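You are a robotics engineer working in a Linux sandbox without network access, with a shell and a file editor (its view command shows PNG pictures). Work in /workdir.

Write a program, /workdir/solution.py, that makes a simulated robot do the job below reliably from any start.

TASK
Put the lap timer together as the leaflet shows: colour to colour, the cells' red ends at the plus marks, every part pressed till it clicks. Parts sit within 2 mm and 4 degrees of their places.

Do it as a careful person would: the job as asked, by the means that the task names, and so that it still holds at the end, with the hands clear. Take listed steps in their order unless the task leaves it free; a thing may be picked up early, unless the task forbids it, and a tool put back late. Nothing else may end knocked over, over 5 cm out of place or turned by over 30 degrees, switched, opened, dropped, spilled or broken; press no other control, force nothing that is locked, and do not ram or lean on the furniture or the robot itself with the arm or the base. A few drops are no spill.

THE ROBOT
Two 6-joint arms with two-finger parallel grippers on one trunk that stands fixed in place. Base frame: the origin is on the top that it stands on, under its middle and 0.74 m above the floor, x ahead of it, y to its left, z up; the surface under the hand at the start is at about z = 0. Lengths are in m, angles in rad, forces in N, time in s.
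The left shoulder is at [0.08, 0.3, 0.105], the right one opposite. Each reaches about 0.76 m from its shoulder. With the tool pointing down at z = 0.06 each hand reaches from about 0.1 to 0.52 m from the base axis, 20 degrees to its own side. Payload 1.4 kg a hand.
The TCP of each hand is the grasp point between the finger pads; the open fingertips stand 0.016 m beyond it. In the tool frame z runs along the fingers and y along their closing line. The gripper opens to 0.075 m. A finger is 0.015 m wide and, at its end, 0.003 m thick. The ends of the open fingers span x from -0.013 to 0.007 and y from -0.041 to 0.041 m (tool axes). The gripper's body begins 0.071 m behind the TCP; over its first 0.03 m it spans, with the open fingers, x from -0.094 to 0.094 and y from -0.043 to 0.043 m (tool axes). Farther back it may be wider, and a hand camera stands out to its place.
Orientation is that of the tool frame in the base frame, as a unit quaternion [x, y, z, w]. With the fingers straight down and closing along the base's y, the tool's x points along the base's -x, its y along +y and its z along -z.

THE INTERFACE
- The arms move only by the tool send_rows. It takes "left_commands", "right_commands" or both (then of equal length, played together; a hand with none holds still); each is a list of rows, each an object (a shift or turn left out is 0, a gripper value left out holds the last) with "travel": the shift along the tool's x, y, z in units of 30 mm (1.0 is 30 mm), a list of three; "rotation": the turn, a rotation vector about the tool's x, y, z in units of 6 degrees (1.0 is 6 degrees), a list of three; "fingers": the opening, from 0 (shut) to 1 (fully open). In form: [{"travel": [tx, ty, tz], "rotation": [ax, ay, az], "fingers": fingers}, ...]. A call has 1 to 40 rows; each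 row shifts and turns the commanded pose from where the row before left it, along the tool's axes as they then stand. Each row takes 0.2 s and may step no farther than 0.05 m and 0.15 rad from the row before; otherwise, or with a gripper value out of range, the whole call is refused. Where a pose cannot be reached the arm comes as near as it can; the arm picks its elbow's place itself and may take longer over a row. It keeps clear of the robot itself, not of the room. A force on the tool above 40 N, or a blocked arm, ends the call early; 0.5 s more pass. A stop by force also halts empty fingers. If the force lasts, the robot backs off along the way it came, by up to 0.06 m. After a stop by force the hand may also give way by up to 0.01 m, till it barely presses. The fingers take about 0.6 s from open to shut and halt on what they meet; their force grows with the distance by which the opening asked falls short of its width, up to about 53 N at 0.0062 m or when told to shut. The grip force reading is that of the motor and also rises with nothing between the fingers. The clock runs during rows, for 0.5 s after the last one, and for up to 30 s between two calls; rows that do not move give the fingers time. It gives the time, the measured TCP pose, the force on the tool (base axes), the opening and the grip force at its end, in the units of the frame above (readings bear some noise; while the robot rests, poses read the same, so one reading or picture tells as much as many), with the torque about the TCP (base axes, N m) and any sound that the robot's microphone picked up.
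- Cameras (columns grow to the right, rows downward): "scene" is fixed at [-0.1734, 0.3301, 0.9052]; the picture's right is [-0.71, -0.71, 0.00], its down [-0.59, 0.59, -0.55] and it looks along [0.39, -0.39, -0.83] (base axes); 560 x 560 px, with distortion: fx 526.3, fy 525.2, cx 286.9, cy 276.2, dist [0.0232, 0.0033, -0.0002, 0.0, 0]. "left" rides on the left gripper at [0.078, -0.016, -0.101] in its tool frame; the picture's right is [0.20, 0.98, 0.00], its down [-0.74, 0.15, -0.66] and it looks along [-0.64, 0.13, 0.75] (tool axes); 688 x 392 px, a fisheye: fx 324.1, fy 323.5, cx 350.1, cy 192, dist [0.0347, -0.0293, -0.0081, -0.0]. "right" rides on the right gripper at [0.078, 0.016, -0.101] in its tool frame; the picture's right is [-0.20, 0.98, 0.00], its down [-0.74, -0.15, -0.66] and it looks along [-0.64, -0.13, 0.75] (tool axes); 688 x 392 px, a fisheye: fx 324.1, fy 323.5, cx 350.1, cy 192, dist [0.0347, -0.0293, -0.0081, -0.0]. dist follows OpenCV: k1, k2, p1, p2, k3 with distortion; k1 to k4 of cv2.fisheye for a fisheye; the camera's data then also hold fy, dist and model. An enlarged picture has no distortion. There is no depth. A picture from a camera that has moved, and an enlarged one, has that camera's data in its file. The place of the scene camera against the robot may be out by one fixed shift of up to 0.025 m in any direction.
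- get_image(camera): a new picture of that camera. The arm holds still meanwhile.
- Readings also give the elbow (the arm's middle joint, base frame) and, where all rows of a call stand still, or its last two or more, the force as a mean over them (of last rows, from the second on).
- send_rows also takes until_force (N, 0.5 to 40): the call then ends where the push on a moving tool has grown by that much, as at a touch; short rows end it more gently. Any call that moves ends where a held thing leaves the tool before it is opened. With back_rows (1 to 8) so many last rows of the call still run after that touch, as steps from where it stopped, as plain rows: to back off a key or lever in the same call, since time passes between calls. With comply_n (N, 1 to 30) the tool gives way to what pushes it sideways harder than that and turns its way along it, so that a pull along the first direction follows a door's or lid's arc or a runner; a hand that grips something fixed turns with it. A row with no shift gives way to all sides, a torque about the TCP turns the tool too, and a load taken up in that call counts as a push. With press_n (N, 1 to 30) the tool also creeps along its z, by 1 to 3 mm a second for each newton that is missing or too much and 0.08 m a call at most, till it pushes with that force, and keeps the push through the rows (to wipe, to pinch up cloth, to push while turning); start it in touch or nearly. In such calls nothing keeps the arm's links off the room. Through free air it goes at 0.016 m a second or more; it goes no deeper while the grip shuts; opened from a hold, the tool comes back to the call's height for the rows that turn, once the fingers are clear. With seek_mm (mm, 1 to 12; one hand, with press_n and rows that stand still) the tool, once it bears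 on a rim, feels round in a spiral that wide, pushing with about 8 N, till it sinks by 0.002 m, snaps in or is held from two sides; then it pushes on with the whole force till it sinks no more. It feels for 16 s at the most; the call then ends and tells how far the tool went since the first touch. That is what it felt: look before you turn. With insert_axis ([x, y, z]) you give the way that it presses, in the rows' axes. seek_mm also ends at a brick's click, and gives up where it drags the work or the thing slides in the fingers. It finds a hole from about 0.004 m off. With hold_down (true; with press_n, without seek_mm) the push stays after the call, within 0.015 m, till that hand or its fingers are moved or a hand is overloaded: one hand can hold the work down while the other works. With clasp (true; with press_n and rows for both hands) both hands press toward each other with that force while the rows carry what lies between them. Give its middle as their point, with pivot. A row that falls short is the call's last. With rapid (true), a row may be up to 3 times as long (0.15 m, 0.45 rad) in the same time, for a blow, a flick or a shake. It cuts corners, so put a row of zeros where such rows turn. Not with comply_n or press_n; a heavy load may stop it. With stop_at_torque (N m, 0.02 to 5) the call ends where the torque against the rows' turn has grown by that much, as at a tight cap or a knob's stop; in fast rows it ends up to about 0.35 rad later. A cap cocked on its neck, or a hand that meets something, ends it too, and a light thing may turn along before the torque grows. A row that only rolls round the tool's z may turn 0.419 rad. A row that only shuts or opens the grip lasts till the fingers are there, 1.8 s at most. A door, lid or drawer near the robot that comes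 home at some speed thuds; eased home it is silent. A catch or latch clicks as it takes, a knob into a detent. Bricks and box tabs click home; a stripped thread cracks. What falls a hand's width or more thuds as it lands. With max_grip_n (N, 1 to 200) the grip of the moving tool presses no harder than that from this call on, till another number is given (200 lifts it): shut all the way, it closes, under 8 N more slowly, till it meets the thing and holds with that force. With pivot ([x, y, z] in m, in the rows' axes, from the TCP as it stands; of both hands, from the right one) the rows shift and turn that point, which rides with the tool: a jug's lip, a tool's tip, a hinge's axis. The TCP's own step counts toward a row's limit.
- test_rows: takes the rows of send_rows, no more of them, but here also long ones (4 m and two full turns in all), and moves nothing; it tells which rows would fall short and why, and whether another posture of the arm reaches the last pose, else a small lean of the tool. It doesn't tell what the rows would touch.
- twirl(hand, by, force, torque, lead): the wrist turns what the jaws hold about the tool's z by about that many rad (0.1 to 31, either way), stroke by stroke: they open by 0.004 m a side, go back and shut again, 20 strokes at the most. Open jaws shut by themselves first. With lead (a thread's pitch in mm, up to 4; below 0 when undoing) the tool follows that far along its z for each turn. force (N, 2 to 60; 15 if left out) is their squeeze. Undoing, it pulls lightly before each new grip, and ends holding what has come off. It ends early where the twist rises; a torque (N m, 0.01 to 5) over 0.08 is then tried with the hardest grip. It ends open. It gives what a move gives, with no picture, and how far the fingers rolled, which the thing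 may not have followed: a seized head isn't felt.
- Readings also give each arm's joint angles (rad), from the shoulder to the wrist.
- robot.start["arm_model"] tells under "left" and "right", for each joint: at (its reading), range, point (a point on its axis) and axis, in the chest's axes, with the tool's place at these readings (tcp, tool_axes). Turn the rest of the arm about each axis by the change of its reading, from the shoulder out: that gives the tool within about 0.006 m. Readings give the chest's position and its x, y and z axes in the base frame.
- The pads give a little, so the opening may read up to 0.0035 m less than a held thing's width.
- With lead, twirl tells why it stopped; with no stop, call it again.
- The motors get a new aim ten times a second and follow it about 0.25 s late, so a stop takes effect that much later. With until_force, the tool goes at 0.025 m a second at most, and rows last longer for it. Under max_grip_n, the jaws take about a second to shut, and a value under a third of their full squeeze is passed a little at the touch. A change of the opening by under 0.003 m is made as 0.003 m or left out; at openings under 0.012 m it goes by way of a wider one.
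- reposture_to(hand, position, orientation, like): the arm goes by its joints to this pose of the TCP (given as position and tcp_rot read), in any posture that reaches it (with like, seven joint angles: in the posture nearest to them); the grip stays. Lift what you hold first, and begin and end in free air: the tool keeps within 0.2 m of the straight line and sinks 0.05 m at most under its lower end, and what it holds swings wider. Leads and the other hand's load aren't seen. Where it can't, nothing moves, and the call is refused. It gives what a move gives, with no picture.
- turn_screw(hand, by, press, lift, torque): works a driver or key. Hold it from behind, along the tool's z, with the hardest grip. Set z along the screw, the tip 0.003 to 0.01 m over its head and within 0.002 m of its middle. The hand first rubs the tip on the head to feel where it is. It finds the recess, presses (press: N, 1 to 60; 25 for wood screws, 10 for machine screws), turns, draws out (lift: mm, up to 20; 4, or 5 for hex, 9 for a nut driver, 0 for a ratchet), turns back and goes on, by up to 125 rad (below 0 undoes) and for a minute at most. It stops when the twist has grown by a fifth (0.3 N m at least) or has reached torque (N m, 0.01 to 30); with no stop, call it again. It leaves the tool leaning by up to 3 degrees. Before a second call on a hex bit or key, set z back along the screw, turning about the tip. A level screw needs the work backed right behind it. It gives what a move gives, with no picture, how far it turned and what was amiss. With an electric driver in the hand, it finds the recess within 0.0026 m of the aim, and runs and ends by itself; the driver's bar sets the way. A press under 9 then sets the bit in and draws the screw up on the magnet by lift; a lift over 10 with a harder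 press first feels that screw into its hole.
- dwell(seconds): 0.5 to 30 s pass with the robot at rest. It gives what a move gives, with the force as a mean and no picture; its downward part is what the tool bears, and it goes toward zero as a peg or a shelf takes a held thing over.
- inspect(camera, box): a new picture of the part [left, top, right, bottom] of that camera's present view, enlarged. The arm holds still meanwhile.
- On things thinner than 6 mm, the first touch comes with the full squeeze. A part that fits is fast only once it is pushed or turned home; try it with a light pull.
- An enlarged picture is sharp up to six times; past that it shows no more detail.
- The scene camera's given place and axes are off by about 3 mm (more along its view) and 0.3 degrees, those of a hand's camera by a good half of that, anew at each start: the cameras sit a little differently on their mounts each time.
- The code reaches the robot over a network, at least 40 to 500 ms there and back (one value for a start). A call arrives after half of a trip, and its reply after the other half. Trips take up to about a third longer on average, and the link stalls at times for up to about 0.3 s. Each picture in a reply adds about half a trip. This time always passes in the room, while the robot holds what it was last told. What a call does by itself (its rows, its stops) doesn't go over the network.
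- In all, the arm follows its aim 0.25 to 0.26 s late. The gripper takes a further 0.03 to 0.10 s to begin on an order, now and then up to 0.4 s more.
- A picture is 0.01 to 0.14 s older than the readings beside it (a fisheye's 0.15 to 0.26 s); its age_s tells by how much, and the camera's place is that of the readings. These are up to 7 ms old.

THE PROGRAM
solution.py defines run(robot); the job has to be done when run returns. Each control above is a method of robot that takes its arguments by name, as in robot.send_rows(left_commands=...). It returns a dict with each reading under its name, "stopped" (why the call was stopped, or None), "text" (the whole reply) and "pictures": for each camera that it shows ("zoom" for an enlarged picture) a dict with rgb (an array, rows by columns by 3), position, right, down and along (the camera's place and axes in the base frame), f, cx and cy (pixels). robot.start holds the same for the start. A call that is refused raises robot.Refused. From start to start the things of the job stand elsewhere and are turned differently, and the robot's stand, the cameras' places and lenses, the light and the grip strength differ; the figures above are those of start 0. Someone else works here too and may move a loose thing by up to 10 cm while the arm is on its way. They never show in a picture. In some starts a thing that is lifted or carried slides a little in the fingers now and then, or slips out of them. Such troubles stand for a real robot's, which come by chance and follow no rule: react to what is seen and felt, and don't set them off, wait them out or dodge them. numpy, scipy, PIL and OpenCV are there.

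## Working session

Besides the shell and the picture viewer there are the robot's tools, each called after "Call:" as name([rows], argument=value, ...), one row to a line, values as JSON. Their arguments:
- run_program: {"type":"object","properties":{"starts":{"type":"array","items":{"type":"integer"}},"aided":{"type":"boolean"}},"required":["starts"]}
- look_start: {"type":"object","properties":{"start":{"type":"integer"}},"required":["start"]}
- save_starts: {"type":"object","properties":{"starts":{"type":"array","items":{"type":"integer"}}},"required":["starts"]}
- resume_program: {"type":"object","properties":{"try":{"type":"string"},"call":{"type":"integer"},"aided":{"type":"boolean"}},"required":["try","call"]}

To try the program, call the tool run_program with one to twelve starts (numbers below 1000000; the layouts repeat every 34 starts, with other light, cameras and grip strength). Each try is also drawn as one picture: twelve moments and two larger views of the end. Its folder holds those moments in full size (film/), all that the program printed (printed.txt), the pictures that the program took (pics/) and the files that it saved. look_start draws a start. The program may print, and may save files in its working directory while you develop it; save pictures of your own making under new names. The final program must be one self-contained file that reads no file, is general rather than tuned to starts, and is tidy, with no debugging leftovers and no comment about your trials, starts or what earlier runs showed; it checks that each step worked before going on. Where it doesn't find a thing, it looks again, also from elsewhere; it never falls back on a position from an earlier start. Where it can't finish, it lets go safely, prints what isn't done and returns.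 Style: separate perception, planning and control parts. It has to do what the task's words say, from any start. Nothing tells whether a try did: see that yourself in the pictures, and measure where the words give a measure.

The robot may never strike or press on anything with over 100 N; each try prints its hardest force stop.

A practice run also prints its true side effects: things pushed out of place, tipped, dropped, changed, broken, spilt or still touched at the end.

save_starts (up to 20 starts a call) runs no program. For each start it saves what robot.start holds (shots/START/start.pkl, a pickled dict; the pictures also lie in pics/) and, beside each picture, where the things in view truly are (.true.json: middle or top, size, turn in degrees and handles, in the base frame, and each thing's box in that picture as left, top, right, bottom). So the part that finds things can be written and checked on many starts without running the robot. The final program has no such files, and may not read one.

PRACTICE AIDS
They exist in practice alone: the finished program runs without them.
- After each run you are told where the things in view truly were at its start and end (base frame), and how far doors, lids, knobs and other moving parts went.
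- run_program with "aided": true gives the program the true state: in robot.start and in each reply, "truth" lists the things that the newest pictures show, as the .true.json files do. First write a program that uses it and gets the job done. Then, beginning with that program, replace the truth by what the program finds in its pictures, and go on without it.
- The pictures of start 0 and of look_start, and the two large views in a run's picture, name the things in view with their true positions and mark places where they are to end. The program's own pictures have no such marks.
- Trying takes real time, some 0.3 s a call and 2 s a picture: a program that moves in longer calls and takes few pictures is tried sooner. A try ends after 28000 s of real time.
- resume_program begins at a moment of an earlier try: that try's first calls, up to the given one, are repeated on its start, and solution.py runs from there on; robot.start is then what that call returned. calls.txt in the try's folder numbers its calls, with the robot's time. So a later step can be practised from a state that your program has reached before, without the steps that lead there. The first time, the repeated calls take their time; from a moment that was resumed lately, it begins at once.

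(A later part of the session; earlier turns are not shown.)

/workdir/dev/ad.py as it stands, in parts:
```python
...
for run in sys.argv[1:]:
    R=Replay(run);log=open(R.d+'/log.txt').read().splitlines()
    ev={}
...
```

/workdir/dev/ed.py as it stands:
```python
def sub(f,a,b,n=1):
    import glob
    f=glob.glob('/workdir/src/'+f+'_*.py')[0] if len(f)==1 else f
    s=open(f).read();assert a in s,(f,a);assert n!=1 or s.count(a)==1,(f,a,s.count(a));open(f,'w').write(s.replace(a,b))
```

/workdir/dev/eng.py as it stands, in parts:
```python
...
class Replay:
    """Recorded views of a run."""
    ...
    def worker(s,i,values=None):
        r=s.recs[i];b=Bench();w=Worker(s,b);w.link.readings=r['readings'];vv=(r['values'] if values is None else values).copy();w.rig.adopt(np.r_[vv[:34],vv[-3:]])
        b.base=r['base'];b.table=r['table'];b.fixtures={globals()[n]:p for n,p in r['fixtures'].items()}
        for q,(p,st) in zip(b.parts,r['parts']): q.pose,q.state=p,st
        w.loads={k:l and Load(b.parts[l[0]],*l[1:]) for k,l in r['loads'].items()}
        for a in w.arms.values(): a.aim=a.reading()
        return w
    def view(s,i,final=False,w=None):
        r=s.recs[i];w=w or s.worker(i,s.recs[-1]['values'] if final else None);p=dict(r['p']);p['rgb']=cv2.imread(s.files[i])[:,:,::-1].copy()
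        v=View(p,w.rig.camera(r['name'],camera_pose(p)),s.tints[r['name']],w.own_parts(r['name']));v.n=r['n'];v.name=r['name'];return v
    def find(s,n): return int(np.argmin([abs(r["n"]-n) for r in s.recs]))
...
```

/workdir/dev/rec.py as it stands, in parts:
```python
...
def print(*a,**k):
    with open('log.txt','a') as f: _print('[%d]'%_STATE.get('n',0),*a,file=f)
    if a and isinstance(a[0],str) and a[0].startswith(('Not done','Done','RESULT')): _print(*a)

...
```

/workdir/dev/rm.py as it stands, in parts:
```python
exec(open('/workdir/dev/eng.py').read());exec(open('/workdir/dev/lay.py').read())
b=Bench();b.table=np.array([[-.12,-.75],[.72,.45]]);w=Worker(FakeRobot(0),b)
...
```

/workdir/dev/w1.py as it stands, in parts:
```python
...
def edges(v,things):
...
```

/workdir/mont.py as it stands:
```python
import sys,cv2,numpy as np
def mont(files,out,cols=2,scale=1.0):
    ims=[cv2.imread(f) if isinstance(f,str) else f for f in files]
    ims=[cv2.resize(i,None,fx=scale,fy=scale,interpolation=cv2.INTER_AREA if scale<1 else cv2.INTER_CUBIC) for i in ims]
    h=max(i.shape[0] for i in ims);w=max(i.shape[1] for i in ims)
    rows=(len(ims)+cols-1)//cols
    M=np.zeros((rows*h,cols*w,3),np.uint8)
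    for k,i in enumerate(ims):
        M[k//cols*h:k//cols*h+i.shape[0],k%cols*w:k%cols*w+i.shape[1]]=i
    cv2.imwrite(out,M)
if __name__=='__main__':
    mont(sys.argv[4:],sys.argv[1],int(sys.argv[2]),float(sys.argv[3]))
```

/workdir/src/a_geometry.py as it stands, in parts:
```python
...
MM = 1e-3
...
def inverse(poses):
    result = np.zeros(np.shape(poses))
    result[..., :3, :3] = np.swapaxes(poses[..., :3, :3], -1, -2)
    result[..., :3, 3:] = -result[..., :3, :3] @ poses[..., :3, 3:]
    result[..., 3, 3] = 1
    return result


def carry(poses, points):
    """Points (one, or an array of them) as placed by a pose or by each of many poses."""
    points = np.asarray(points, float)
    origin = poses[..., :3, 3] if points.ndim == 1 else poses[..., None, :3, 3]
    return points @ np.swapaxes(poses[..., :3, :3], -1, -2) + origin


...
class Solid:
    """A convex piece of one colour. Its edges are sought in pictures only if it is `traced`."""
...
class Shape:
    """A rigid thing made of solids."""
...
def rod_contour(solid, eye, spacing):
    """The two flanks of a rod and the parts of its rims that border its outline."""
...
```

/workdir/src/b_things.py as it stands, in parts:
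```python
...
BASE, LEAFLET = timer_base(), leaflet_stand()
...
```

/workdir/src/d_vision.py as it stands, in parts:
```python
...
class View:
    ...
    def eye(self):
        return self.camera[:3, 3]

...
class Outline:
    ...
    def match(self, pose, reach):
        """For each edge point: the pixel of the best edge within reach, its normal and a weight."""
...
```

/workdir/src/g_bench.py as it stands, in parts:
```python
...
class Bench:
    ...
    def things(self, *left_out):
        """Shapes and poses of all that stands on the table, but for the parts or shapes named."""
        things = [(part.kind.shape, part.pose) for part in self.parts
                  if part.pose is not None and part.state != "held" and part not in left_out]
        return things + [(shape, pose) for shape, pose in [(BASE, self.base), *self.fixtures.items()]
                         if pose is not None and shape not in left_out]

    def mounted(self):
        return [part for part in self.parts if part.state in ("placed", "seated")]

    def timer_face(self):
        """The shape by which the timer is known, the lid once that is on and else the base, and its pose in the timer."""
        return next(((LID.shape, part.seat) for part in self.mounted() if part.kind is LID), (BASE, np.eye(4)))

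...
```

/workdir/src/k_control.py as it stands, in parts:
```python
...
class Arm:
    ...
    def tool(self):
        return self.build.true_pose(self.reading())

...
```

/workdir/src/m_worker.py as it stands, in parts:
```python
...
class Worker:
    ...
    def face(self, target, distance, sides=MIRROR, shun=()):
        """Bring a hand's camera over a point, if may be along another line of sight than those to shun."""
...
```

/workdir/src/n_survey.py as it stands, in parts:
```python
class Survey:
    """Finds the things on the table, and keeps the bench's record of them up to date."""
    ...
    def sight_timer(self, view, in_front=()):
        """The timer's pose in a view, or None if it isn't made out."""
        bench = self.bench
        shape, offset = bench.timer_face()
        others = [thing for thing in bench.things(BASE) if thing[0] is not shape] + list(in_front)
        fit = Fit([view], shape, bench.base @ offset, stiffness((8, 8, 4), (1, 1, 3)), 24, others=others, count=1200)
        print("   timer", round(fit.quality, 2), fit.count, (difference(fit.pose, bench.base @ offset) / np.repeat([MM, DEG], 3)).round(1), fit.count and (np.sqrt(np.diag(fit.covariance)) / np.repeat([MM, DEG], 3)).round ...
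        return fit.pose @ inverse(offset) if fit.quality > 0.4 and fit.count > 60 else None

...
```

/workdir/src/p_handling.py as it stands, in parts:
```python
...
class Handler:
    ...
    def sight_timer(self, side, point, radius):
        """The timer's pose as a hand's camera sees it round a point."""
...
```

View /workdir/v/sh.png

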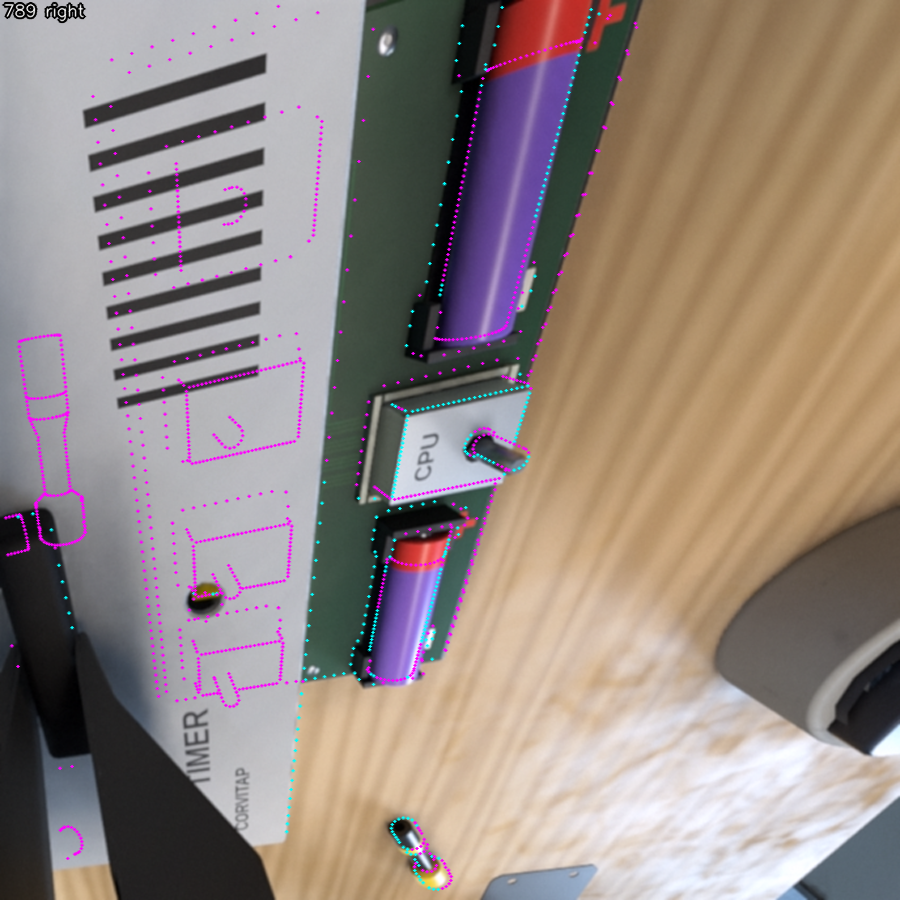

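```bash
cd /workdir; sed -n 1,313p src/a_geometry.py
```

```text
import contextlib
import functools
import itertools

import cv2
import numpy as np
from scipy.optimize import least_squares
from scipy.spatial import ConvexHull
from scipy.spatial.transform import Rotation

cv2.setNumThreads(1)

MM = 1e-3
DEG = np.pi / 180
X, Y, Z = np.eye(3)


# ======================================================================================
# Geometry: poses are 4 x 4 matrices, lengths are in m unless a name or note says mm
# ======================================================================================

def turn(vector):
    return cv2.Rodrigues(np.asarray(vector, float))[0]


def turn_vector(rotation):
    return Rotation.from_matrix(rotation[:3, :3]).as_rotvec()


def pose_of(rotation=np.eye(3), position=(0, 0, 0)):
    pose = np.eye(4)
    pose[:3, :3], pose[:3, 3] = rotation, position
    return pose


def shift(vector):
    return pose_of(position=vector)


def spin(vector):
    return pose_of(turn(vector))


def spin_about(point, vector):
    return shift(point) @ spin(vector) @ shift(-point)


def flat_pose(x, y, angle):
    return pose_of(turn(angle * Z), (x, y, 0))


def inverse(poses):
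    result = np.zeros(np.shape(poses))
    result[..., :3, :3] = np.swapaxes(poses[..., :3, :3], -1, -2)
    result[..., :3, 3:] = -result[..., :3, :3] @ poses[..., :3, 3:]
    result[..., 3, 3] = 1
    return result


def carry(poses, points):
    """Points (one, or an array of them) as placed by a pose or by each of many poses."""
    points = np.asarray(points, float)
    origin = poses[..., :3, 3] if points.ndim == 1 else poses[..., None, :3, 3]
    return points @ np.swapaxes(poses[..., :3, :3], -1, -2) + origin


def spins(axis, angles):
    """Poses that turn by each of these angles about the x (0), y (1) or z (2) axis."""
    poses = np.zeros(np.shape(angles) + (4, 4)) + np.eye(4)
    i, j = (axis + 1) % 3, (axis + 2) % 3
    poses[..., i, i] = poses[..., j, j] = np.cos(angles)
    poses[..., j, i] = np.sin(angles)
    poses[..., i, j] = -poses[..., j, i]
    return poses


def raised(poses, height):
    return shift(height * Z) @ poses


def over(pose, heights):
    return np.array([raised(pose, height) for height in heights])


def evenly(count):
    return np.arange(count) * 2 * np.pi / count


def unit(vectors):
    vectors = np.asarray(vectors, float)
    return vectors / np.maximum(np.linalg.norm(vectors, axis=-1, keepdims=True), 1e-12)


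def length(vector):
    return float(np.linalg.norm(vector))


def nudged(pose, twist):
    """The pose shifted by twist[:3] and turned about its own origin by twist[3:] (outer axes)."""
    return pose_of(turn(twist[3:]) @ pose[:3, :3], pose[:3, 3] + twist[:3])


def difference(pose, reference):
    """The twist that takes the reference to the pose."""
    return np.r_[pose[:3, 3] - reference[:3, 3], turn_vector(pose[:3, :3] @ reference[:3, :3].T)]


def turn_between(a, b):
    """The least turn, as a vector, that takes direction a to direction b."""
    axis = np.cross(a, b)
    return unit(axis) * np.arctan2(length(axis), np.dot(a, b))


def angle_between(a, b):
    return length(turn_between(a, b))


def frame_from(z_axis, x_hint):
    z_axis = unit(z_axis)
    y_axis = unit(np.cross(z_axis, x_hint))
    return np.stack([np.cross(y_axis, z_axis), y_axis, z_axis], -1)


def between(start, end, share):
    return nudged(start, share * difference(end, start))


def gaps_to_segment(points, start, end):
    """Distances from points to a segment; all three may be arrays of matching shape."""
    span, offset = end - start, points - start
    along = np.clip(np.sum(offset * span, -1) / np.maximum(np.sum(span * span, -1), 1e-12), 0, 1)
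    return np.linalg.norm(offset - along[..., None] * span, axis=-1)


def heading(vector):
    return float(np.arctan2(vector[1], vector[0]))


def wrapped(angle):
    return (angle + np.pi) % (2 * np.pi) - np.pi


# name: hue and half its spread (degrees), least and most saturation, least and most brightness
COLOURS = {
    "red": (0, 13, 0.45, 2.0, 0.12, 2.0),
    "orange": (22, 9, 0.66, 2.0, 0.15, 2.0),
    "yellow": (51, 14, 0.56, 2.0, 0.12, 2.0),
    "green": (130, 28, 0.50, 2.0, 0.08, 2.0),
    "pale green": (130, 32, 0.33, 2.0, 0.08, 2.0),
    "blue": (214, 18, 0.45, 2.0, 0.10, 2.0),
    "purple": (268, 22, 0.30, 2.0, 0.12, 2.0),
    "navy": (218, 25, 0.25, 2.0, 0.04, 2.0),
    "slate": (0, 999, -1.0, 0.36, -1.0, 0.45),
    "brass": (42, 14, 0.53, 2.0, 0.08, 2.0),
    "board": (135, 55, -1.0, 2.0, 0.06, 2.0),
    "black": (0, 999, -1.0, 2.0, -1.0, 0.36),
    "gloss": (0, 999, -1.0, 2.0, -1.0, 0.42),
    "white": (0, 999, -1.0, 0.25, 0.25, 2.0),
    "grey": (0, 999, -1.0, 0.26, 0.12, 2.0),
    "wood": (33, 10, 0.26, 0.60, 0.15, 2.0),
    "steel": (0, 999, -1.0, 2.0, -1.0, 2.0),
    "any": (0, 999, -1.0, 2.0, -1.0, 2.0),
    "shaded red": (3, 15, 0.45, 2.0, 0.10, 2.0),
    "shaded yellow": (45, 18, 0.62, 2.0, 0.12, 2.0),
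    "shaded green": (118, 42, 0.46, 2.0, 0.06, 2.0),
    "shaded pale green": (115, 48, 0.24, 2.0, 0.06, 2.0),
    "shaded gloss": (0, 999, -1.0, 2.0, -1.0, 0.54),
    "shaded blue": (214, 24, -1.0, 2.0, 0.08, 2.0),
    "shaded purple": (272, 28, -1.0, 2.0, 0.10, 2.0),
}
GLARING = {  # as above, for a face that mirrors a lamp
    "red": (2, 14, 0.2, 2.0, 0.7, 2.0),
    "yellow": (56, 9, 0.16, 2.0, 0.75, 2.0),
    "green": (125, 40, 0.16, 2.0, 0.6, 2.0),
    "blue": (208, 26, 0.2, 2.0, 0.6, 2.0),
    "purple": (275, 32, 0.16, 2.0, 0.65, 2.0),
    "slate": (245, 50, 0.06, 2.0, 0.04, 2.0),
}
COLOUR_INDEX = {name: i for i, name in enumerate(COLOURS)}
COLOUR_TABLE = np.array(list(COLOURS.values()), np.float32)
GLARE_TABLE = np.array([GLARING.get(name.split()[-1], limits) for name, limits in COLOURS.items()], np.float32)
GREY, STEEL, ANY = (COLOUR_INDEX[name] for name in ("grey", "steel", "any"))
SHADED = np.array([COLOUR_INDEX.get(f"shaded {name}", index) for name, index in COLOUR_INDEX.items()])


class Solid:
    """A convex piece of one colour. Its edges are sought in pictures only if it is `traced`."""

    def __init__(self, colour, points, traced=True, bevel=0.0, creases=False):
        self.colour, self.traced, self.bevel, self.creases = colour, traced, bevel * MM, creases
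        self.points = np.asarray(points, float) * MM
        self.profile = None
        hull = ConvexHull(self.points)
        self.planes = hull.equations[np.unique(hull.equations.round(6), axis=0, return_index=True)[1]]
        self.edges = []
        for face, neighbours in enumerate(hull.neighbors):
            for corner, other in enumerate(neighbours):
                normals = hull.equations[[face, other], :3]
                if face < other and normals[0] @ normals[1] < 0.999:
                    self.edges.append([*self.points[np.delete(hull.simplices[face], corner)], *normals])


def block(colour, xs, ys, zs, **options):
    """A box between these bounds (mm)."""
    return Solid(colour, list(itertools.product(xs, ys, zs)), **options)


def rod(colour, radii, zs, at=(0, 0), **options):
    """A cylinder or cone along z (mm)."""
    radii = np.broadcast_to(radii, 2)
    solid = Solid(colour, [(at[0] + 1.01 * r * np.cos(a), at[1] + 1.01 * r * np.sin(a), z)
                           for r, z in zip(radii, zs) for a in evenly(16)], **options)
    solid.profile, solid.edges = np.r_[at, radii, zs] * MM, []
    return solid


class Shape:
    """A rigid thing made of solids."""

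    def __init__(self, solids):
        self.solids = solids
        self.points = np.vstack([s.points for s in solids])
        self.middle = (self.points.min(0) + self.points.max(0)) / 2
        self.radius = float(np.linalg.norm(self.points - self.middle, axis=1).max())
        self.planes = np.vstack([s.planes for s in solids])
        self.starts = np.cumsum([0] + [len(s.planes) for s in solids[:-1]])
        self.plane_owner = np.repeat(np.arange(len(solids)), [len(s.planes) for s in solids])
        self.colours = np.array([COLOUR_INDEX[s.colour] for s in solids])
        owned = [(i, e) for i, s in enumerate(solids) if s.traced for e in s.edges]
        self.edge_owner = np.array([i for i, _ in owned], int)
        self.edges = np.array([e for _, e in owned]).reshape(-1, 4, 3)

    def cast(self, eye, rays):
        """Distance to the first solid along each ray from the eye, and which solid that is."""
        depth, which = np.full(len(rays), np.inf), np.full(len(rays), -1)
        offset = self.middle - eye
        near = np.linalg.norm(np.cross(unit(rays), offset), axis=1) < self.radius
        if near.any():
            slope = (self.planes[:, :3] @ rays[near].T).astype(np.float32)
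            slope[slope == 0] = 1e-9
            t = -(self.planes[:, :3] @ eye + self.planes[:, 3]).astype(np.float32)[:, None] / slope
            enter = np.maximum.reduceat(np.where(slope < 0, t, -np.inf), self.starts)
            leave = np.minimum.reduceat(np.where(slope > 0, t, np.inf), self.starts)
            enter[(enter >= leave) | (enter <= 0)] = np.inf
            depth[near], which[near] = enter.min(0), enter.argmin(0)
        return depth, np.where(np.isfinite(depth), which, -1)

    def tints(self, pose, eye, rays, depth, which):
        """The colours that rays meet. Faces that don't look up take their light from the table;
        steel is grey where it mirrors the room above, else of any colour."""
        spots = carry(inverse(pose), eye + rays * depth[:, None])
        heights = np.where(self.plane_owner == which[:, None], spots @ self.planes[:, :3].T + self.planes[:, 3], -1)
        normals = self.planes[heights.argmax(1), :3] @ pose[:3, :3].T
        rising = rays[:, 2] - 2 * np.sum(rays * normals, 1) * normals[:, 2]
        colours = self.colours[which]
        return np.where(colours == STEEL, np.where(rising > 0.15, GREY, ANY),
                        np.where(normals[:, 2] < 0.3, SHADED[colours], colours))

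    def contour(self, eye, spacing):
        """Points on the edges that may show from the eye, their directions, owners and crease flags."""
        found = []
        if len(self.edges):
            a, b, n1, n2 = self.edges.transpose(1, 0, 2)
            facing = (np.sum(n1 * (eye - a), 1) > 0).astype(int) + (np.sum(n2 * (eye - a), 1) > 0)
            wanted = np.array([s.creases for s in self.solids])[self.edge_owner]
            keep = (facing == 1) | ((facing == 2) & wanted)
            seen = np.linalg.norm(np.cross(b - a, unit(a - eye)), axis=1)
            counts = np.where(keep, np.round(seen / spacing), 0).astype(int)
            e = np.repeat(np.arange(len(a)), counts)
            along = (np.arange(len(e)) - (np.cumsum(counts) - counts)[e] + 1) / (counts[e] + 1)
            points, tangents = a[e] + along[:, None] * (b - a)[e], unit(b - a)[e]
            outward = (n1 + n2)[e]
            graze = unit(np.cross(tangents, points - eye))
            graze *= np.sign(np.sum(graze * outward, 1))[:, None]
            graze = np.where((facing[e] == 1)[:, None], graze, unit(outward))
            bevel = np.array([s.bevel for s in self.solids])[self.edge_owner[e], None]
            found.append((points + bevel * (graze - outward), tangents, self.edge_owner[e], facing[e] == 2))
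        for index, solid in enumerate(self.solids):
            if solid.traced and solid.profile is not None:
                points, tangents = rod_contour(solid, eye, spacing)
                found.append((points, tangents, np.full(len(points), index), np.zeros(len(points), bool)))
        return [np.concatenate(column) for column in zip(*found)]


def rod_contour(solid, eye, spacing):
    """The two flanks of a rod and the parts of its rims that border its outline."""
    x, y, r0, r1, z0, z1 = solid.profile
    local = eye - (x, y, 0)
    taper = (r1 - r0) / (z1 - z0)
    reach = r0 + taper * (local[2] - z0)
    points, tangents = [np.zeros((0, 3))], [np.zeros((0, 3))]
    if abs(reach) < length(local[:2]):
        for side in (-1, 1):
            a = heading(local) + side * np.arccos(reach / length(local[:2]))
            radial = np.array([np.cos(a), np.sin(a), 0])
            ends = np.array([r0 * radial + z0 * Z, r1 * radial + z1 * Z])
            count = int(round(length(np.cross(ends[1] - ends[0], unit(local))) / spacing))
            points.append(ends[0] + np.outer(np.arange(1, count + 1) / (count + 1), ends[1] - ends[0]))
            tangents.append(np.tile(unit(ends[1] - ends[0]), (count, 1)))
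    for r, z, cap in ((r0, z0, -Z), (r1, z1, Z)):
        a = evenly(max(8, int(2 * np.pi * r / spacing)))
        radial = np.column_stack([np.cos(a), np.sin(a), 0 * a])
        rim, tangent = r * radial + z * Z, np.cross(Z, radial)
        graze = unit(np.cross(tangent, rim - local))
        graze *= np.sign(np.sum(graze * (radial + cap), 1))[:, None]
        keep = (radial @ local > reach) != ((local[2] - z) * cap[2] > 0)
        if solid.creases:
            keep |= radial @ local > reach
        points.append((rim + solid.bevel * (graze - radial - cap))[keep])
        tangents.append(tangent[keep])
    return np.vstack(points) + (x, y, 0), np.vstack(tangents)
```

```bash
cd /workdir; cat src/d_vision.py; cat dev/eng.py
```

```text
# ======================================================================================
# Perception: pictures, and the fitting of shapes to them
# ======================================================================================

TABLE_TINT = np.array([1.0, 0.815, 0.59], np.float32)


def likeness(hsv, colour):
    """How well (0 to 1) HSV values agree with a colour, given as an index or an array of them."""
    h, s, v = np.moveaxis(hsv, -1, 0)
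    margins = []
    for table in (COLOUR_TABLE, GLARE_TABLE):
        hue, spread, low_s, high_s, low_v, high_v = np.moveaxis(table[colour], -1, 0)
        off_hue = np.abs((h - hue + 180) % 360 - 180) * np.where(low_s > 0, 1, np.clip((s - 0.12) / 0.18, 0, 1))
        margins.append(np.minimum.reduce([(spread - off_hue) / 8, (s - low_s) / 0.14, (high_s - s) / 0.14,
                                          (v - low_v) / 0.08, (high_v - v) / 0.2]))
    return np.clip(0.5 + np.maximum(*margins), 0, 1)


def table_tone(rgb):
    """The usual colour of the table's wood in a picture, or None if little of it shows."""
    pixels = np.ascontiguousarray(rgb[::4, ::4], np.float32)
    h, s, v = np.moveaxis(cv2.cvtColor(pixels, cv2.COLOR_RGB2HSV), -1, 0)
    wood = (h > 20) & (h < 48) & (s > 0.22) & (s < 0.62) & (v > 0.15) & (v < 0.98)
    return np.median(pixels[wood], axis=0) if wood.mean() > 0.03 else None


def camera_pose(picture):
    axes = np.array([picture["right"], picture["down"], picture["along"]], float).T
    return pose_of(Rotation.from_matrix(axes).as_matrix(), picture["position"])


class View:
    """An undistorted picture, the pose of its camera and the things known to stand in the way."""

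    def __init__(self, picture, camera, tints, blockers):
        """`tints` lists how the wood looked to this camera so far; the picture's colours are set right by them."""
        rgb = picture["rgb"].astype(np.float32) / 255
        tone = table_tone(rgb)
        if tone is not None:
            tints.append(tone / tone[0])
        level = np.percentile(rgb[::4, ::4], 92) + 0.05 if tone is None else tone[0]
        self.rgb = rgb * (0.7 / level * TABLE_TINT / np.median(tints or [TABLE_TINT], axis=0)).astype(np.float32)
        self.given = camera_pose(picture)
        self.f, self.centre = picture["f"], np.array([picture["cx"], picture["cy"]])
        self.size = np.array(self.rgb.shape[1::-1])
        self.camera, self.blockers = camera, list(blockers)
        self._blurred = {}

    @property
    def eye(self):
        return self.camera[:3, 3]

    def blurred(self, sigma):
        if sigma not in self._blurred:
            self._blurred[sigma] = cv2.GaussianBlur(self.rgb, (0, 0), sigma)
        return self._blurred[sigma]

    def hsv(self):
        if "hsv" not in self._blurred:
            self._blurred["hsv"] = cv2.cvtColor(self.blurred(1.0), cv2.COLOR_RGB2HSV)
        return self._blurred["hsv"]

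    def mask(self, colour):
        return likeness(self.hsv(), COLOUR_INDEX[colour])

    def project(self, points):
        local = (np.asarray(points) - self.eye) @ self.camera[:3, :3]
        return local[..., :2] / np.maximum(local[..., 2:], 1e-3) * self.f + self.centre

    def rays(self, pixels):
        flat = (np.asarray(pixels, float) - self.centre) / self.f
        return unit(np.concatenate([flat, np.ones_like(flat[..., :1])], -1) @ self.camera[:3, :3].T)

    def on_level(self, pixels, height):
        rays = self.rays(pixels)
        return self.eye + rays * ((height - self.eye[2]) / np.minimum(rays[..., 2:], -1e-3))

    def shows(self, pixels, margin=0):
        return np.all((pixels >= margin) & (pixels <= self.size - 1 - margin), axis=-1)

    def sample(self, image, pixels):
        """An image's values at pixels; naught outside the picture."""
        columns, rows = np.moveaxis(np.clip(pixels + 0.5, 0, self.size - 1).astype(int), -1, 0)
        return (image[rows, columns].T * self.shows(pixels).T).T

    def scale(self, points):
        """Pixels per metre at points."""
        return self.f / np.maximum((points - self.eye) @ self.camera[:3, 2], 0.02)

    def first_hit(self, things, rays):
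        """Depth, thing number, solid number and colour of what each ray meets first."""
        depth = np.full(len(rays), np.inf)
        thing, solid, colour = (np.full(len(rays), value) for value in (-1, -1, ANY))
        for number, (shape, pose) in enumerate(things):
            d, s = shape.cast(carry(inverse(pose), self.eye), rays @ pose[:3, :3])
            closer = d < depth
            if closer.any():
                depth[closer], thing[closer], solid[closer] = d[closer], number, s[closer]
                colour[closer] = shape.tints(pose, self.eye, rays[closer], d[closer], s[closer])
        return depth, thing, solid, colour

    def cover(self, things, margin=0):
        """The pixels that these things take up, widened by so many pixels."""
        covered = np.zeros(self.size[::-1], np.uint8)
        for shape, pose in things:
            for solid in shape.solids:
                points = carry(pose, solid.points)
                if ((points - self.eye) @ self.camera[:3, 2]).max() > 0.03:
                    outline = cv2.convexHull(np.clip(self.project(points), -2e4, 2e4).astype(np.int32))
                    cv2.fillConvexPoly(covered, outline, 1)
        return cv2.dilate(covered, np.ones((2 * int(margin) + 1,) * 2, np.uint8)) > 0


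class Outline:
    """The edges of a shape that a view should show, with the colours expected on both sides."""

    def __init__(self, view, shape, pose, others=(), count=260):
        self.view = view
        scale = view.scale(carry(pose, shape.middle))
        spacing = max(3.0, 14 * min(shape.radius * scale, 450) / count) / scale
        points, tangents, owner, crease = shape.contour(carry(inverse(pose), view.eye), spacing)
        self.points, self.tangents, self.spacing = points, tangents, spacing
        pixels, normals = self.place(pose)
        framed = view.shows(pixels, 4)
        self.keep(framed)
        pixels, normals, owner, crease = pixels[framed], normals[framed], owner[framed], crease[framed]
        things = [(shape, pose), *others, *view.blockers]
        distance = np.linalg.norm(carry(pose, self.points) - view.eye, axis=1)
        bevel = np.array([s.bevel for s in shape.solids])[owner]
        step = (np.maximum(1.5, (0.25 * MM + 0.45 * bevel) * view.f / distance))[:, None] * normals
        hits = view.first_hit(things, view.rays(np.vstack([pixels - step, pixels + step])))
        depth, thing, solid, colours = (column.reshape(2, -1) for column in hits)
        own = (thing == 0) & (solid == owner)
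        covered = (~own & (depth < distance - 1.5 * MM - 6 * np.linalg.norm(step, axis=1) * distance / view.f)).any(0)
        contrast = (SHADED[colours[0]] != SHADED[colours[1]]) | (colours == ANY).any(0)
        distinct = np.where(crease, own.all(0), own.any(0) & contrast)
        mirrors_table = (own & (colours == ANY)).any(0) & ~crease
        self.colours, self.crease = colours.T, crease
        self.faint = np.where(shape.colours[owner] == STEEL, mirrors_table, crease)
        self.keep(distinct & ~covered, "colours", "crease", "faint")

    def keep(self, chosen, *more):
        for name in ("points", "tangents", *more):
            setattr(self, name, getattr(self, name)[chosen])

    def place(self, pose):
        pixels = self.view.project(carry(pose, self.points))
        ahead = unit(self.view.project(carry(pose, self.points + 0.1 * MM * self.tangents)) - pixels)
        return pixels, ahead[:, ::-1] * (1, -1)

    def response(self, pixels, normals, offsets, stride):
        """How much the picture looks like the expected edge at these offsets along the normals."""
        image = self.view.blurred(0.8 * stride)
        spots = pixels[:, None] + offsets[None, :, None] * normals[:, None]
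        sideways = 1.5 * stride * normals[:, None, ::-1] * (1, -1)
        profile = sum(cv2.remap(image, (spots + k * sideways).astype(np.float32), None, cv2.INTER_LINEAR,
                                borderMode=cv2.BORDER_REPLICATE) for k in (-1, 0, 1)) / 3
        hsv = cv2.cvtColor(profile, cv2.COLOR_RGB2HSV)
        tone = np.sqrt(profile + 0.02)
        slope = tone[:, 4:-2] - tone[:, 2:-4]
        slope = np.linalg.norm(slope - 0.6 * slope.mean(2, keepdims=True), axis=2)
        first, second = (likeness(hsv, self.colours[:, k, None]) for k in (0, 1))
        agree = (0.05 + first[:, :-6]) * (0.05 + second[:, 6:])
        change = np.maximum(first[:, :-6] - first[:, 6:], second[:, 6:] - second[:, :-6])
        vague = self.crease | (COLOUR_TABLE[self.colours, 5] - COLOUR_TABLE[self.colours, 4] > 2.9).all(1)
        gate = agree * np.where(vague[:, None], 0.7, 0.25 + 0.75 * np.clip(change, 0, 1))
        return slope, gate

    def match(self, pose, reach):
        """For each edge point: the pixel of the best edge within reach, its normal and a weight."""
        pixels, normals = self.place(pose)
        stride = 1 if reach <= 10 else 2 if reach <= 24 else 4
        half = int(np.ceil(reach / stride)) + 1
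        offsets = np.arange(-half - 3, half + 4) * float(stride)
        slope, gate = self.response(pixels, normals, offsets, stride)
        offsets = offsets[3:-3]
        peak = np.zeros(slope.shape, bool)
        peak[:, 1:-1] = (slope[:, 1:-1] >= slope[:, :-2]) & (slope[:, 1:-1] > slope[:, 2:])
        merit = np.where(peak, gate * slope / (slope + 0.03), 0)
        best = np.clip(np.argmax(merit * np.exp(-0.7 * (offsets / reach) ** 2), axis=1), 1, len(offsets) - 2)
        rows = np.arange(len(best))
        before, at, after = (slope[rows, best + k] for k in (-1, 0, 1))
        fine = np.clip(0.5 * (before - after) / np.minimum(before - 2 * at + after, -1e-6), -0.5, 0.5)
        found = pixels + (offsets[best] + fine * stride)[:, None] * normals
        return found, normals, np.clip(merit[rows, best] / 0.4, 0, 1) ** 2

    def equations(self, pose, found, normals):
        """Misfits in pixels, and how they change with a twist of the pose."""
        view = self.view
        arms = self.points @ pose[:3, :3].T
        local = (arms + pose[:3, 3] - view.eye) @ view.camera[:3, :3]
        flat = local[:, :2] / local[:, 2:]
        gradient = np.column_stack([normals, -np.sum(normals * flat, 1)]) * (view.f / local[:, 2:])
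        gradient = gradient @ view.camera[:3, :3].T
        misfit = np.sum(normals * (found - flat * view.f - view.centre), 1)
        return misfit, np.hstack([gradient, np.cross(arms, gradient)])


def stiffness(shifts, turns, axes=np.eye(3), about=np.zeros(3)):
    """Information matrix of a belief that is uncertain by these mm and degrees along the axes.

    The shifts hold for the point that lies `about` from the origin of the pose."""
    to_point = np.eye(6)
    to_point[:3, 3:] = np.cross(np.eye(3), about).T
    spread = np.r_[np.broadcast_to(shifts, 3) * MM, np.broadcast_to(turns, 3) * DEG]
    root = (np.kron(np.eye(2), axes.T) / spread[:, None]) @ to_point
    return root.T @ root


class Fit:
    """A shape's pose, refined on the edges of one or more views from a guess and a prior belief."""

    def __init__(self, views, shape, guess, belief, reach=12, prior=None, others=(), count=260):
        prior = guess if prior is None else prior
        self.pose, self.quality, self.count, self.extent = guess, 0.0, 0, 0.0
        self.information, self.outlines = np.zeros((6, 6)), []
        reaches = [reach]
        while reaches[-1] > 3.1:
            reaches.append(max(3.0, reaches[-1] * 0.6))
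        for stage, reach in enumerate(reaches + [3.0]):
            if stage % 2 == 0:
                self.outlines = [o for o in (Outline(v, shape, self.pose, others, count) for v in views)
                                 if len(o.points) > 5]
            if not self.outlines:
                return
            matches = [o.match(self.pose, reach) for o in self.outlines]
            trust = np.concatenate([m[2] * np.where(o.faint, 0.4, 1) for o, m in zip(self.outlines, matches)])
            for _ in range(3):
                parts = [o.equations(self.pose, *m[:2]) for o, m in zip(self.outlines, matches)]
                misfit, jacobian = (np.concatenate(column) for column in zip(*parts))
                noise = max(1.0, reach / 3)
                weight = trust / (1 + (misfit / noise) ** 2) ** 2 / (2.5 * noise) ** 2
                self.information = jacobian.T @ (weight[:, None] * jacobian)
                pull = jacobian.T @ (weight * misfit) - belief @ difference(self.pose, prior)
                self.pose = nudged(self.pose, np.linalg.solve(self.information + belief, pull))
        plain = ~np.concatenate([o.faint for o in self.outlines])
        self.count = int(plain.sum())
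        self.extent = sum(o.spacing * np.sum(~o.faint) for o in self.outlines)
        self.quality = float(np.sum((np.sqrt(trust) / (1 + (misfit / 2) ** 4))[plain]) / max(self.count, 1))
        self.covariance = np.linalg.inv(self.information + belief)


VIVID = ("red", "orange", "yellow", "green", "pale green", "blue", "purple")


def slide_onto(view, shape, pose, reach, others=(), choices=2):
    """Poses, shifted across the line of sight by up to `reach` pixels, at which the colours agree best."""
    outline = Outline(view, shape, pose, others, count=400)
    if len(outline.points) < 10:
        return [pose]
    pixels, normals = outline.place(pose)
    cell, span = 4, int(reach / 4) + 1
    score = np.zeros((2 * span + 1, 2 * span + 1), np.float32)
    for colour in VIVID:
        side = (SHADED[outline.colours] == SHADED[COLOUR_INDEX[colour]]) @ np.array([-1, 1])
        if np.count_nonzero(side) < 3:
            continue
        mask = cv2.GaussianBlur(cv2.resize(view.mask(colour), None, fx=1 / cell, fy=1 / cell,
                                           interpolation=cv2.INTER_AREA), (0, 0), 1.2)
        template = np.zeros(mask.shape, np.float32)
        for sign, distance in ((1, 3), (-1, -9)):
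            spots = ((pixels + side[:, None] * distance * normals)[side != 0] / cell).astype(int)
            np.add.at(template, tuple(np.clip(spots, 0, np.array(mask.shape[::-1]) - 1).T[::-1]), sign)
        score += cv2.matchTemplate(np.pad(mask, span), template, cv2.TM_CCORR)
    offsets = (np.indices(score.shape)[::-1] - span) * cell
    score *= np.exp(-0.3 * np.sum(offsets ** 2, 0) / reach ** 2)
    middle = carry(pose, outline.points.mean(0))
    poses = []
    for _ in range(choices):
        row, column = np.unravel_index(score.argmax(), score.shape)
        if score[row, column] <= 0:
            break
        poses.append(shift(view.camera[:3, :2] @ offsets[:, row, column] / view.scale(middle)) @ pose)
        score[max(row - 5, 0):row + 6, max(column - 5, 0):column + 6] = 0
    return poses or [pose]
import sys,glob,os,pickle,json,time
sys.path.insert(0,'/workdir')
for _f in sorted(glob.glob('/workdir/src/[a-y]_*.py')): exec(compile(open(_f).read(),_f,'exec'))
from mont import mont
np.set_printoptions(suppress=True,linewidth=160,precision=3)
def cam_of(p):
    R=np.array([p['right'],p['down'],p['along']]).T
    u,_,v=np.linalg.svd(R);return pose_of(u@v,p['position'])
def tcp_of(last,h): return pose_of(Rotation.from_quat(last[h+'_tcp_rot']).as_matrix(),last[h+'_position'])
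def loadrun(d):
    d='/workdir/runs/'+d
    L=pickle.load(open(d+'/log.pkl','rb'));F=sorted(f for f in glob.glob(d+'/pics/*.png') if not os.path.basename(f).startswith('000'))
    assert len(L)==len(F),(len(L),len(F))
    for l,f in zip(L,F): l['p']['rgb']=cv2.imread(f)[:,:,::-1].copy();l['file']=f
    return L
def gains_of(d,c): return white_balance(cv2.imread(f'/workdir/runs/{d}/pics/000_{c}.png')[:,:,::-1])
def canvas(view,s=1):
    im=np.clip(view.rgb*255,0,255).astype(np.uint8)[:,:,::-1].copy()
    return cv2.resize(im,None,fx=s,fy=s,interpolation=cv2.INTER_CUBIC) if s!=1 else im
def draw(im,view,shape,pose,s=1,col=None,others=(),count=400):
    o=Outline(view,shape,pose,others,count)
    if len(o.points)==0: return im
    px,_=o.place(pose);f,n,w=o.match(pose,3)
    for p,ww,cr in zip(px,w,o.crease):
        cv2.circle(im,tuple((((p+.5)*s-.5)*16).astype(int).tolist()),int(16*1.0),col or ((255,255,0) if ww>.3 else (255,0,255)),-1,cv2.LINE_AA,4)
    return im
class Replay:
    """Recorded views of a run."""
    def __init__(s,d):
        s.d=d=d if d.startswith('/') else '/workdir/runs/'+d;s.start=pickle.load(open(d+'/start.pkl','rb'));s.recs=[]
        with open(d+'/views.pkl','rb') as f:
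            while True:
                try: s.recs.append(pickle.load(f))
                except EOFError: break
        s.files=sorted(glob.glob(d+'/pics/*_zoom.png'),key=lambda f:int(os.path.basename(f).split('_')[0]))
        s.tints={c:[] for c in('scene','left','right')};s.layout=int(d.split('start')[-1])%34
    def worker(s,i,values=None):
        r=s.recs[i];b=Bench();w=Worker(s,b);w.link.readings=r['readings'];vv=(r['values'] if values is None else values).copy();w.rig.adopt(np.r_[vv[:34],vv[-3:]])
        b.base=r['base'];b.table=r['table'];b.fixtures={globals()[n]:p for n,p in r['fixtures'].items()}
        for q,(p,st) in zip(b.parts,r['parts']): q.pose,q.state=p,st
        w.loads={k:l and Load(b.parts[l[0]],*l[1:]) for k,l in r['loads'].items()}
        for a in w.arms.values(): a.aim=a.reading()
        return w
    def view(s,i,final=False,w=None):
        r=s.recs[i];w=w or s.worker(i,s.recs[-1]['values'] if final else None);p=dict(r['p']);p['rgb']=cv2.imread(s.files[i])[:,:,::-1].copy()
        v=View(p,w.rig.camera(r['name'],camera_pose(p)),s.tints[r['name']],w.own_parts(r['name']));v.n=r['n'];v.name=r['name'];return v
    def find(s,n): return int(np.argmin([abs(r["n"]-n) for r in s.recs]))
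def label(im,t,y=16,sc=.55):
    cv2.putText(im,t,(3,y),0,sc,(0,0,0),4,cv2.LINE_AA);cv2.putText(im,t,(3,y),0,sc,(255,255,255),1,cv2.LINE_AA);return im
def small(im,n): return cv2.resize(im,(n,n),interpolation=cv2.INTER_AREA)
```

```bash
cd /workdir; cat > /tmp/e3.py <<'EOF'
exec(open('/workdir/dev/ed.py').read())
sub('a', '''        self.profile = None
        hull''', '''        self.profile, self.frame = None, np.eye(4)  # of a rod: its measures, and the axes in which they hold
        hull''')
sub('a', '''                    self.edges.append([*self.points[np.delete(hull.simplices[face], corner)], *normals])

''', '''                    self.edges.append([*self.points[np.delete(hull.simplices[face], corner)], *normals])

    def placed(self, pose):
        solid = Solid(self.colour, carry(pose, self.points) / MM, self.traced, self.bevel / MM, self.creases)
        if self.profile is not None:
            solid.profile, solid.frame, solid.edges = self.profile, pose @ self.frame, []
        return solid

''')
sub('a', '''                points, tangents = rod_contour(solid, eye, spacing)
                found.append((points, tangents, np.full(len(points), index), np.zeros(len(points), bool)))''',
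'''                points, tangents = rod_contour(solid, carry(inverse(solid.frame), eye), spacing)
                found.append((carry(solid.frame, points), tangents @ solid.frame[:3, :3].T,
                              np.full(len(points), index), np.zeros(len(points), bool)))''')
sub('n', '''        shape, offset = bench.timer_face()
        others = [thing for thing in bench.things(BASE) if thing[0] is not shape] + list(in_front)
''', '''        face, offset = bench.timer_face()
        riders = [part for part in bench.parts if part.state == "seated" and face is BASE]
        shape = Shape(face.solids + [solid.placed(part.seat) for part in riders for solid in part.kind.shape.solids])
        others = [thing for thing in bench.things(BASE, *riders) if thing[0] is not face] + list(in_front)
''')
EOF
python /tmp/e3.py; cat > dev/t20.py <<'EOF'
exec(open('/workdir/dev/eng.py').read())
import re
for run in sys.argv[1:]:
    R=Replay(run);L=open(R.d+'/log.txt').read().splitlines()
    for k,l in enumerate(L):
        m=re.match(r'\[(\d+)\]\s+timer (.*)',l)
        if not m: continue
        i=R.find(int(m.group(1)));w=R.worker(i)
        if w.bench.timer_face()[0] is not BASE or not w.bench.mounted(): continue
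        [R.view(j) for j in range(max(0,i-3),i)];v=R.view(i,w=w);ld=w.loads[v.name]
        held=[(ld.part.kind.shape,w.arms[v.name].tool()@ld.in_hand)] if ld else []
        print(run,m.group(1),ld and ld.part.kind.name,len(w.bench.mounted()));print('   old  ',re.sub(r'\s+',' ',m.group(2)));t=time.process_time();Survey(w).sight_timer(v,held)
EOF
sed -n 1,12p runs/022_start11/log.txt | cut -c1-150; python dev/t20.py 022_start11 022_start1 | tr -s ' '
```

```text
[58]    found [('lid', [416.0, -443.0, 25.0]), ('cell', [172.0, -444.0, 9.0])] lost []
[61]    found [('green aerial', [406.0, 102.0, 9.0]), ('blue receiver', [192.0, 42.0, 11.0]), ('yellow aerial', [159.0, 153.0, 8.0])] lost []
[64]    found [('yellow receiver', [89.0, -81.0, 11.0]), ('processor', [115.0, -166.0, 15.0])] lost []
[69]    found [('green receiver', [391.0, 205.0, 11.0])] lost []
[72]    found [('red receiver', [402.0, -14.0, 11.0]), ('blue aerial', [393.0, -110.0, 9.0])] lost []
[75]    found [('red aerial', [342.0, -140.0, 8.0])] lost []
[90]    found [('cell', [-37.0, -291.0, 9.0])] lost []
[103]    found [('knob', [188.0, -544.0, 8.0])] lost []
[103]    slab 0.57 (array([0.33 , 0.136]), 90.0)
[103]    slab 0.51 (array([ 0.202, -0.31 ]), 90.0)
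[103] == red receiver loose t 283 cpu 100
[108]    examine red receiver [1023, 1012, 997, 997, 629, 792, 799] q0.96 f0.94 [ 1.7  3.5 -0.5  1.2  0.6 -0.5]
022_start11 241 green receiver 1
 old 0.63 618 [0.6 1.1 0.1 0. 0.3 0.1] [0.07 0.1 0.15 0.11 0.16 0.05]
 timer 0.64 667 [0.6 1.1 0.1 0. 0.3 0.1] [0.06 0.09 0.14 0.11 0.16 0.05]
022_start11 338 yellow receiver 2
 old 0.63 577 [ 0.6 0.7 -0.5 -0. -0.1 -0.2] [0.14 0.07 0.22 0.13 0.25 0.07]
 timer 0.67 768 [ 0.6 0.6 -0.7 0. -0.1 -0.2] [0.12 0.06 0.16 0.1 0.2 0.06]
022_start11 391 blue receiver 3
 old 0.56 597 [ 1.3 -0.1 -1. -0.8 0.5 -0.2] [0.09 0.16 0.2 0.22 0.21 0.07]
 timer 0.56 671 [ 1.3 0.6 -0.5 -0.1 -0. -0.1] [0.1 0.18 0.19 0.21 0.18 0.08]
022_start11 421 cell 4
 old 0.7 526 [-1.4 -0.2 0.3 -0.2 -0.3 0.2] [0.07 0.12 0.27 0.3 0.32 0.07]
 timer 0.71 665 [-1.4 -0.2 0.1 -0. 0.1 0.2] [0.07 0.11 0.22 0.21 0.25 0.07]
022_start11 453 cell 5
 old 0.62 533 [ 1.2 -0.6 -0.1 0.2 0.2 -0.1] [0.08 0.14 0.38 0.38 0.31 0.09]
 timer 0.65 620 [ 1.2 -0.7 -0.3 -0.1 0.3 -0.1] [0.07 0.11 0.25 0.23 0.23 0.08]
022_start11 455 cell 5
 old 0.61 539 [ 1.9 -0.5 0.2 0.2 0.1 -0.1] [0.08 0.14 0.36 0.36 0.31 0.09]
 timer 0.65 624 [ 1.9 -0.5 0. -0.1 0.2 -0.1] [0.07 0.11 0.25 0.22 0.23 0.08]
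022_start11 468 cell 5
 old 0.63 511 [ 1.3 -0.3 -0.2 0.3 0.1 -0.1] [0.08 0.13 0.37 0.34 0.32 0.09]
 timer 0.64 628 [ 1.3 -0.3 -0.4 0. 0.3 -0.1] [0.07 0.12 0.28 0.28 0.23 0.08]
022_start11 481 cell 5
 old 0.63 515 [ 0.9 -0.2 0.1 0.2 0.2 -0. ] [0.08 0.13 0.37 0.36 0.31 0.09]
 timer 0.67 629 [ 0.8 -0.3 -0.3 -0.3 0.3 0.1] [0.07 0.11 0.24 0.22 0.23 0.08]
022_start11 535 cell 5
 old 0.67 449 [ 0.4 -0.7 -0.2 0.7 -0.2 -0.1] [0.15 0.11 0.52 0.39 0.4 0.08]
 timer 0.66 522 [ 0.4 -0.8 -0.4 0.2 0.2 -0. ] [0.15 0.09 0.31 0.25 0.3 0.09]
022_start11 729 processor 6
 old 0.63 514 [ 0.3 0.4 -0.6 -0.2 -0.3 -0. ] [0.09 0.11 0.17 0.14 0.28 0.08]
 timer 0.59 800 [ 0.1 0.6 -0.4 0.2 0.5 0.2] [0.08 0.12 0.16 0.17 0.17 0.06]
022_start11 746 None 7
 old 0.54 832 [ 0.3 -0.1 -0.3 0.2 0.5 -0.1] [0.17 0.08 0.22 0.15 0.23 0.07]
 timer 0.59 1140 [ 0. -0. -0. 0.1 1. -0.2] [0.15 0.07 0.17 0.12 0.17 0.06]
022_start11 789 lid 7
 old 0.44 577 [-1.7 3.4 -2.7 0. 0.2 0.2] [0.65 0.4 1.17 0.43 0.52 0.26]
 timer 0.51 894 [ 0.2 1.8 0.7 -0.3 -0.4 0.4] [0.31 0.14 0.51 0.26 0.46 0.16]
022_start1 227 None 1
 old 0.67 822 [ 1.8 0.3 -0.7 -0. -0. 0.2] [0.07 0.12 0.32 0.26 0.17 0.06]
 timer 0.67 822 [ 1.8 0.3 -0.7 -0. -0. 0.2] [0.07 0.12 0.32 0.26 0.17 0.06]
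022_start1 275 blue receiver 1
 old 0.69 644 [ 0.1 -0.2 -0.1 -0.4 -0. -0. ] [0.08 0.12 0.35 0.27 0.17 0.07]
 timer 0.69 708 [ 0.1 -0.2 -0.1 -0.4 -0. -0. ] [0.08 0.12 0.34 0.26 0.16 0.07]
022_start1 290 blue receiver 1
 old 0.67 633 [-0. -0.4 -0.2 -0.5 0.1 0. ] [0.09 0.12 0.35 0.27 0.18 0.08]
 timer 0.67 702 [-0. -0.4 -0.2 -0.5 0.1 0. ] [0.08 0.12 0.34 0.26 0.17 0.07]
022_start1 358 green receiver 2
 old 0.65 614 [-0.4 -0.9 0.2 -0.1 0.1 -0.2] [0.07 0.13 0.26 0.21 0.19 0.06]
 timer 0.67 742 [-0.4 -0.9 0.2 -0.1 0.1 -0.2] [0.06 0.11 0.23 0.17 0.14 0.05]
022_start1 430 yellow receiver 3
 old 0.7 477 [ 0.8 0.1 -0.1 -0.2 0.2 0.1] [0.14 0.06 0.23 0.19 0.29 0.06]
 timer 0.73 672 [ 1. 0.1 -0.3 -0.2 -0.2 0.2] [0.11 0.05 0.17 0.13 0.23 0.06]
022_start1 460 cell 4
 old 0.67 671 [-1.1 2. 0.2 0.3 -0.6 0. ] [0.06 0.15 0.2 0.16 0.14 0.06]
 timer 0.7 848 [-1.1 2. 0.2 0.2 -0.5 0. ] [0.05 0.13 0.17 0.14 0.12 0.06]
022_start1 538 cell 5
 old 0.69 594 [-0.2 0.1 0.1 -0.1 -0.2 0. ] [0.07 0.11 0.28 0.24 0.27 0.07]
 timer 0.73 762 [-0.3 0.1 -0. -0.2 0.1 0. ] [0.07 0.1 0.24 0.18 0.21 0.07]
```

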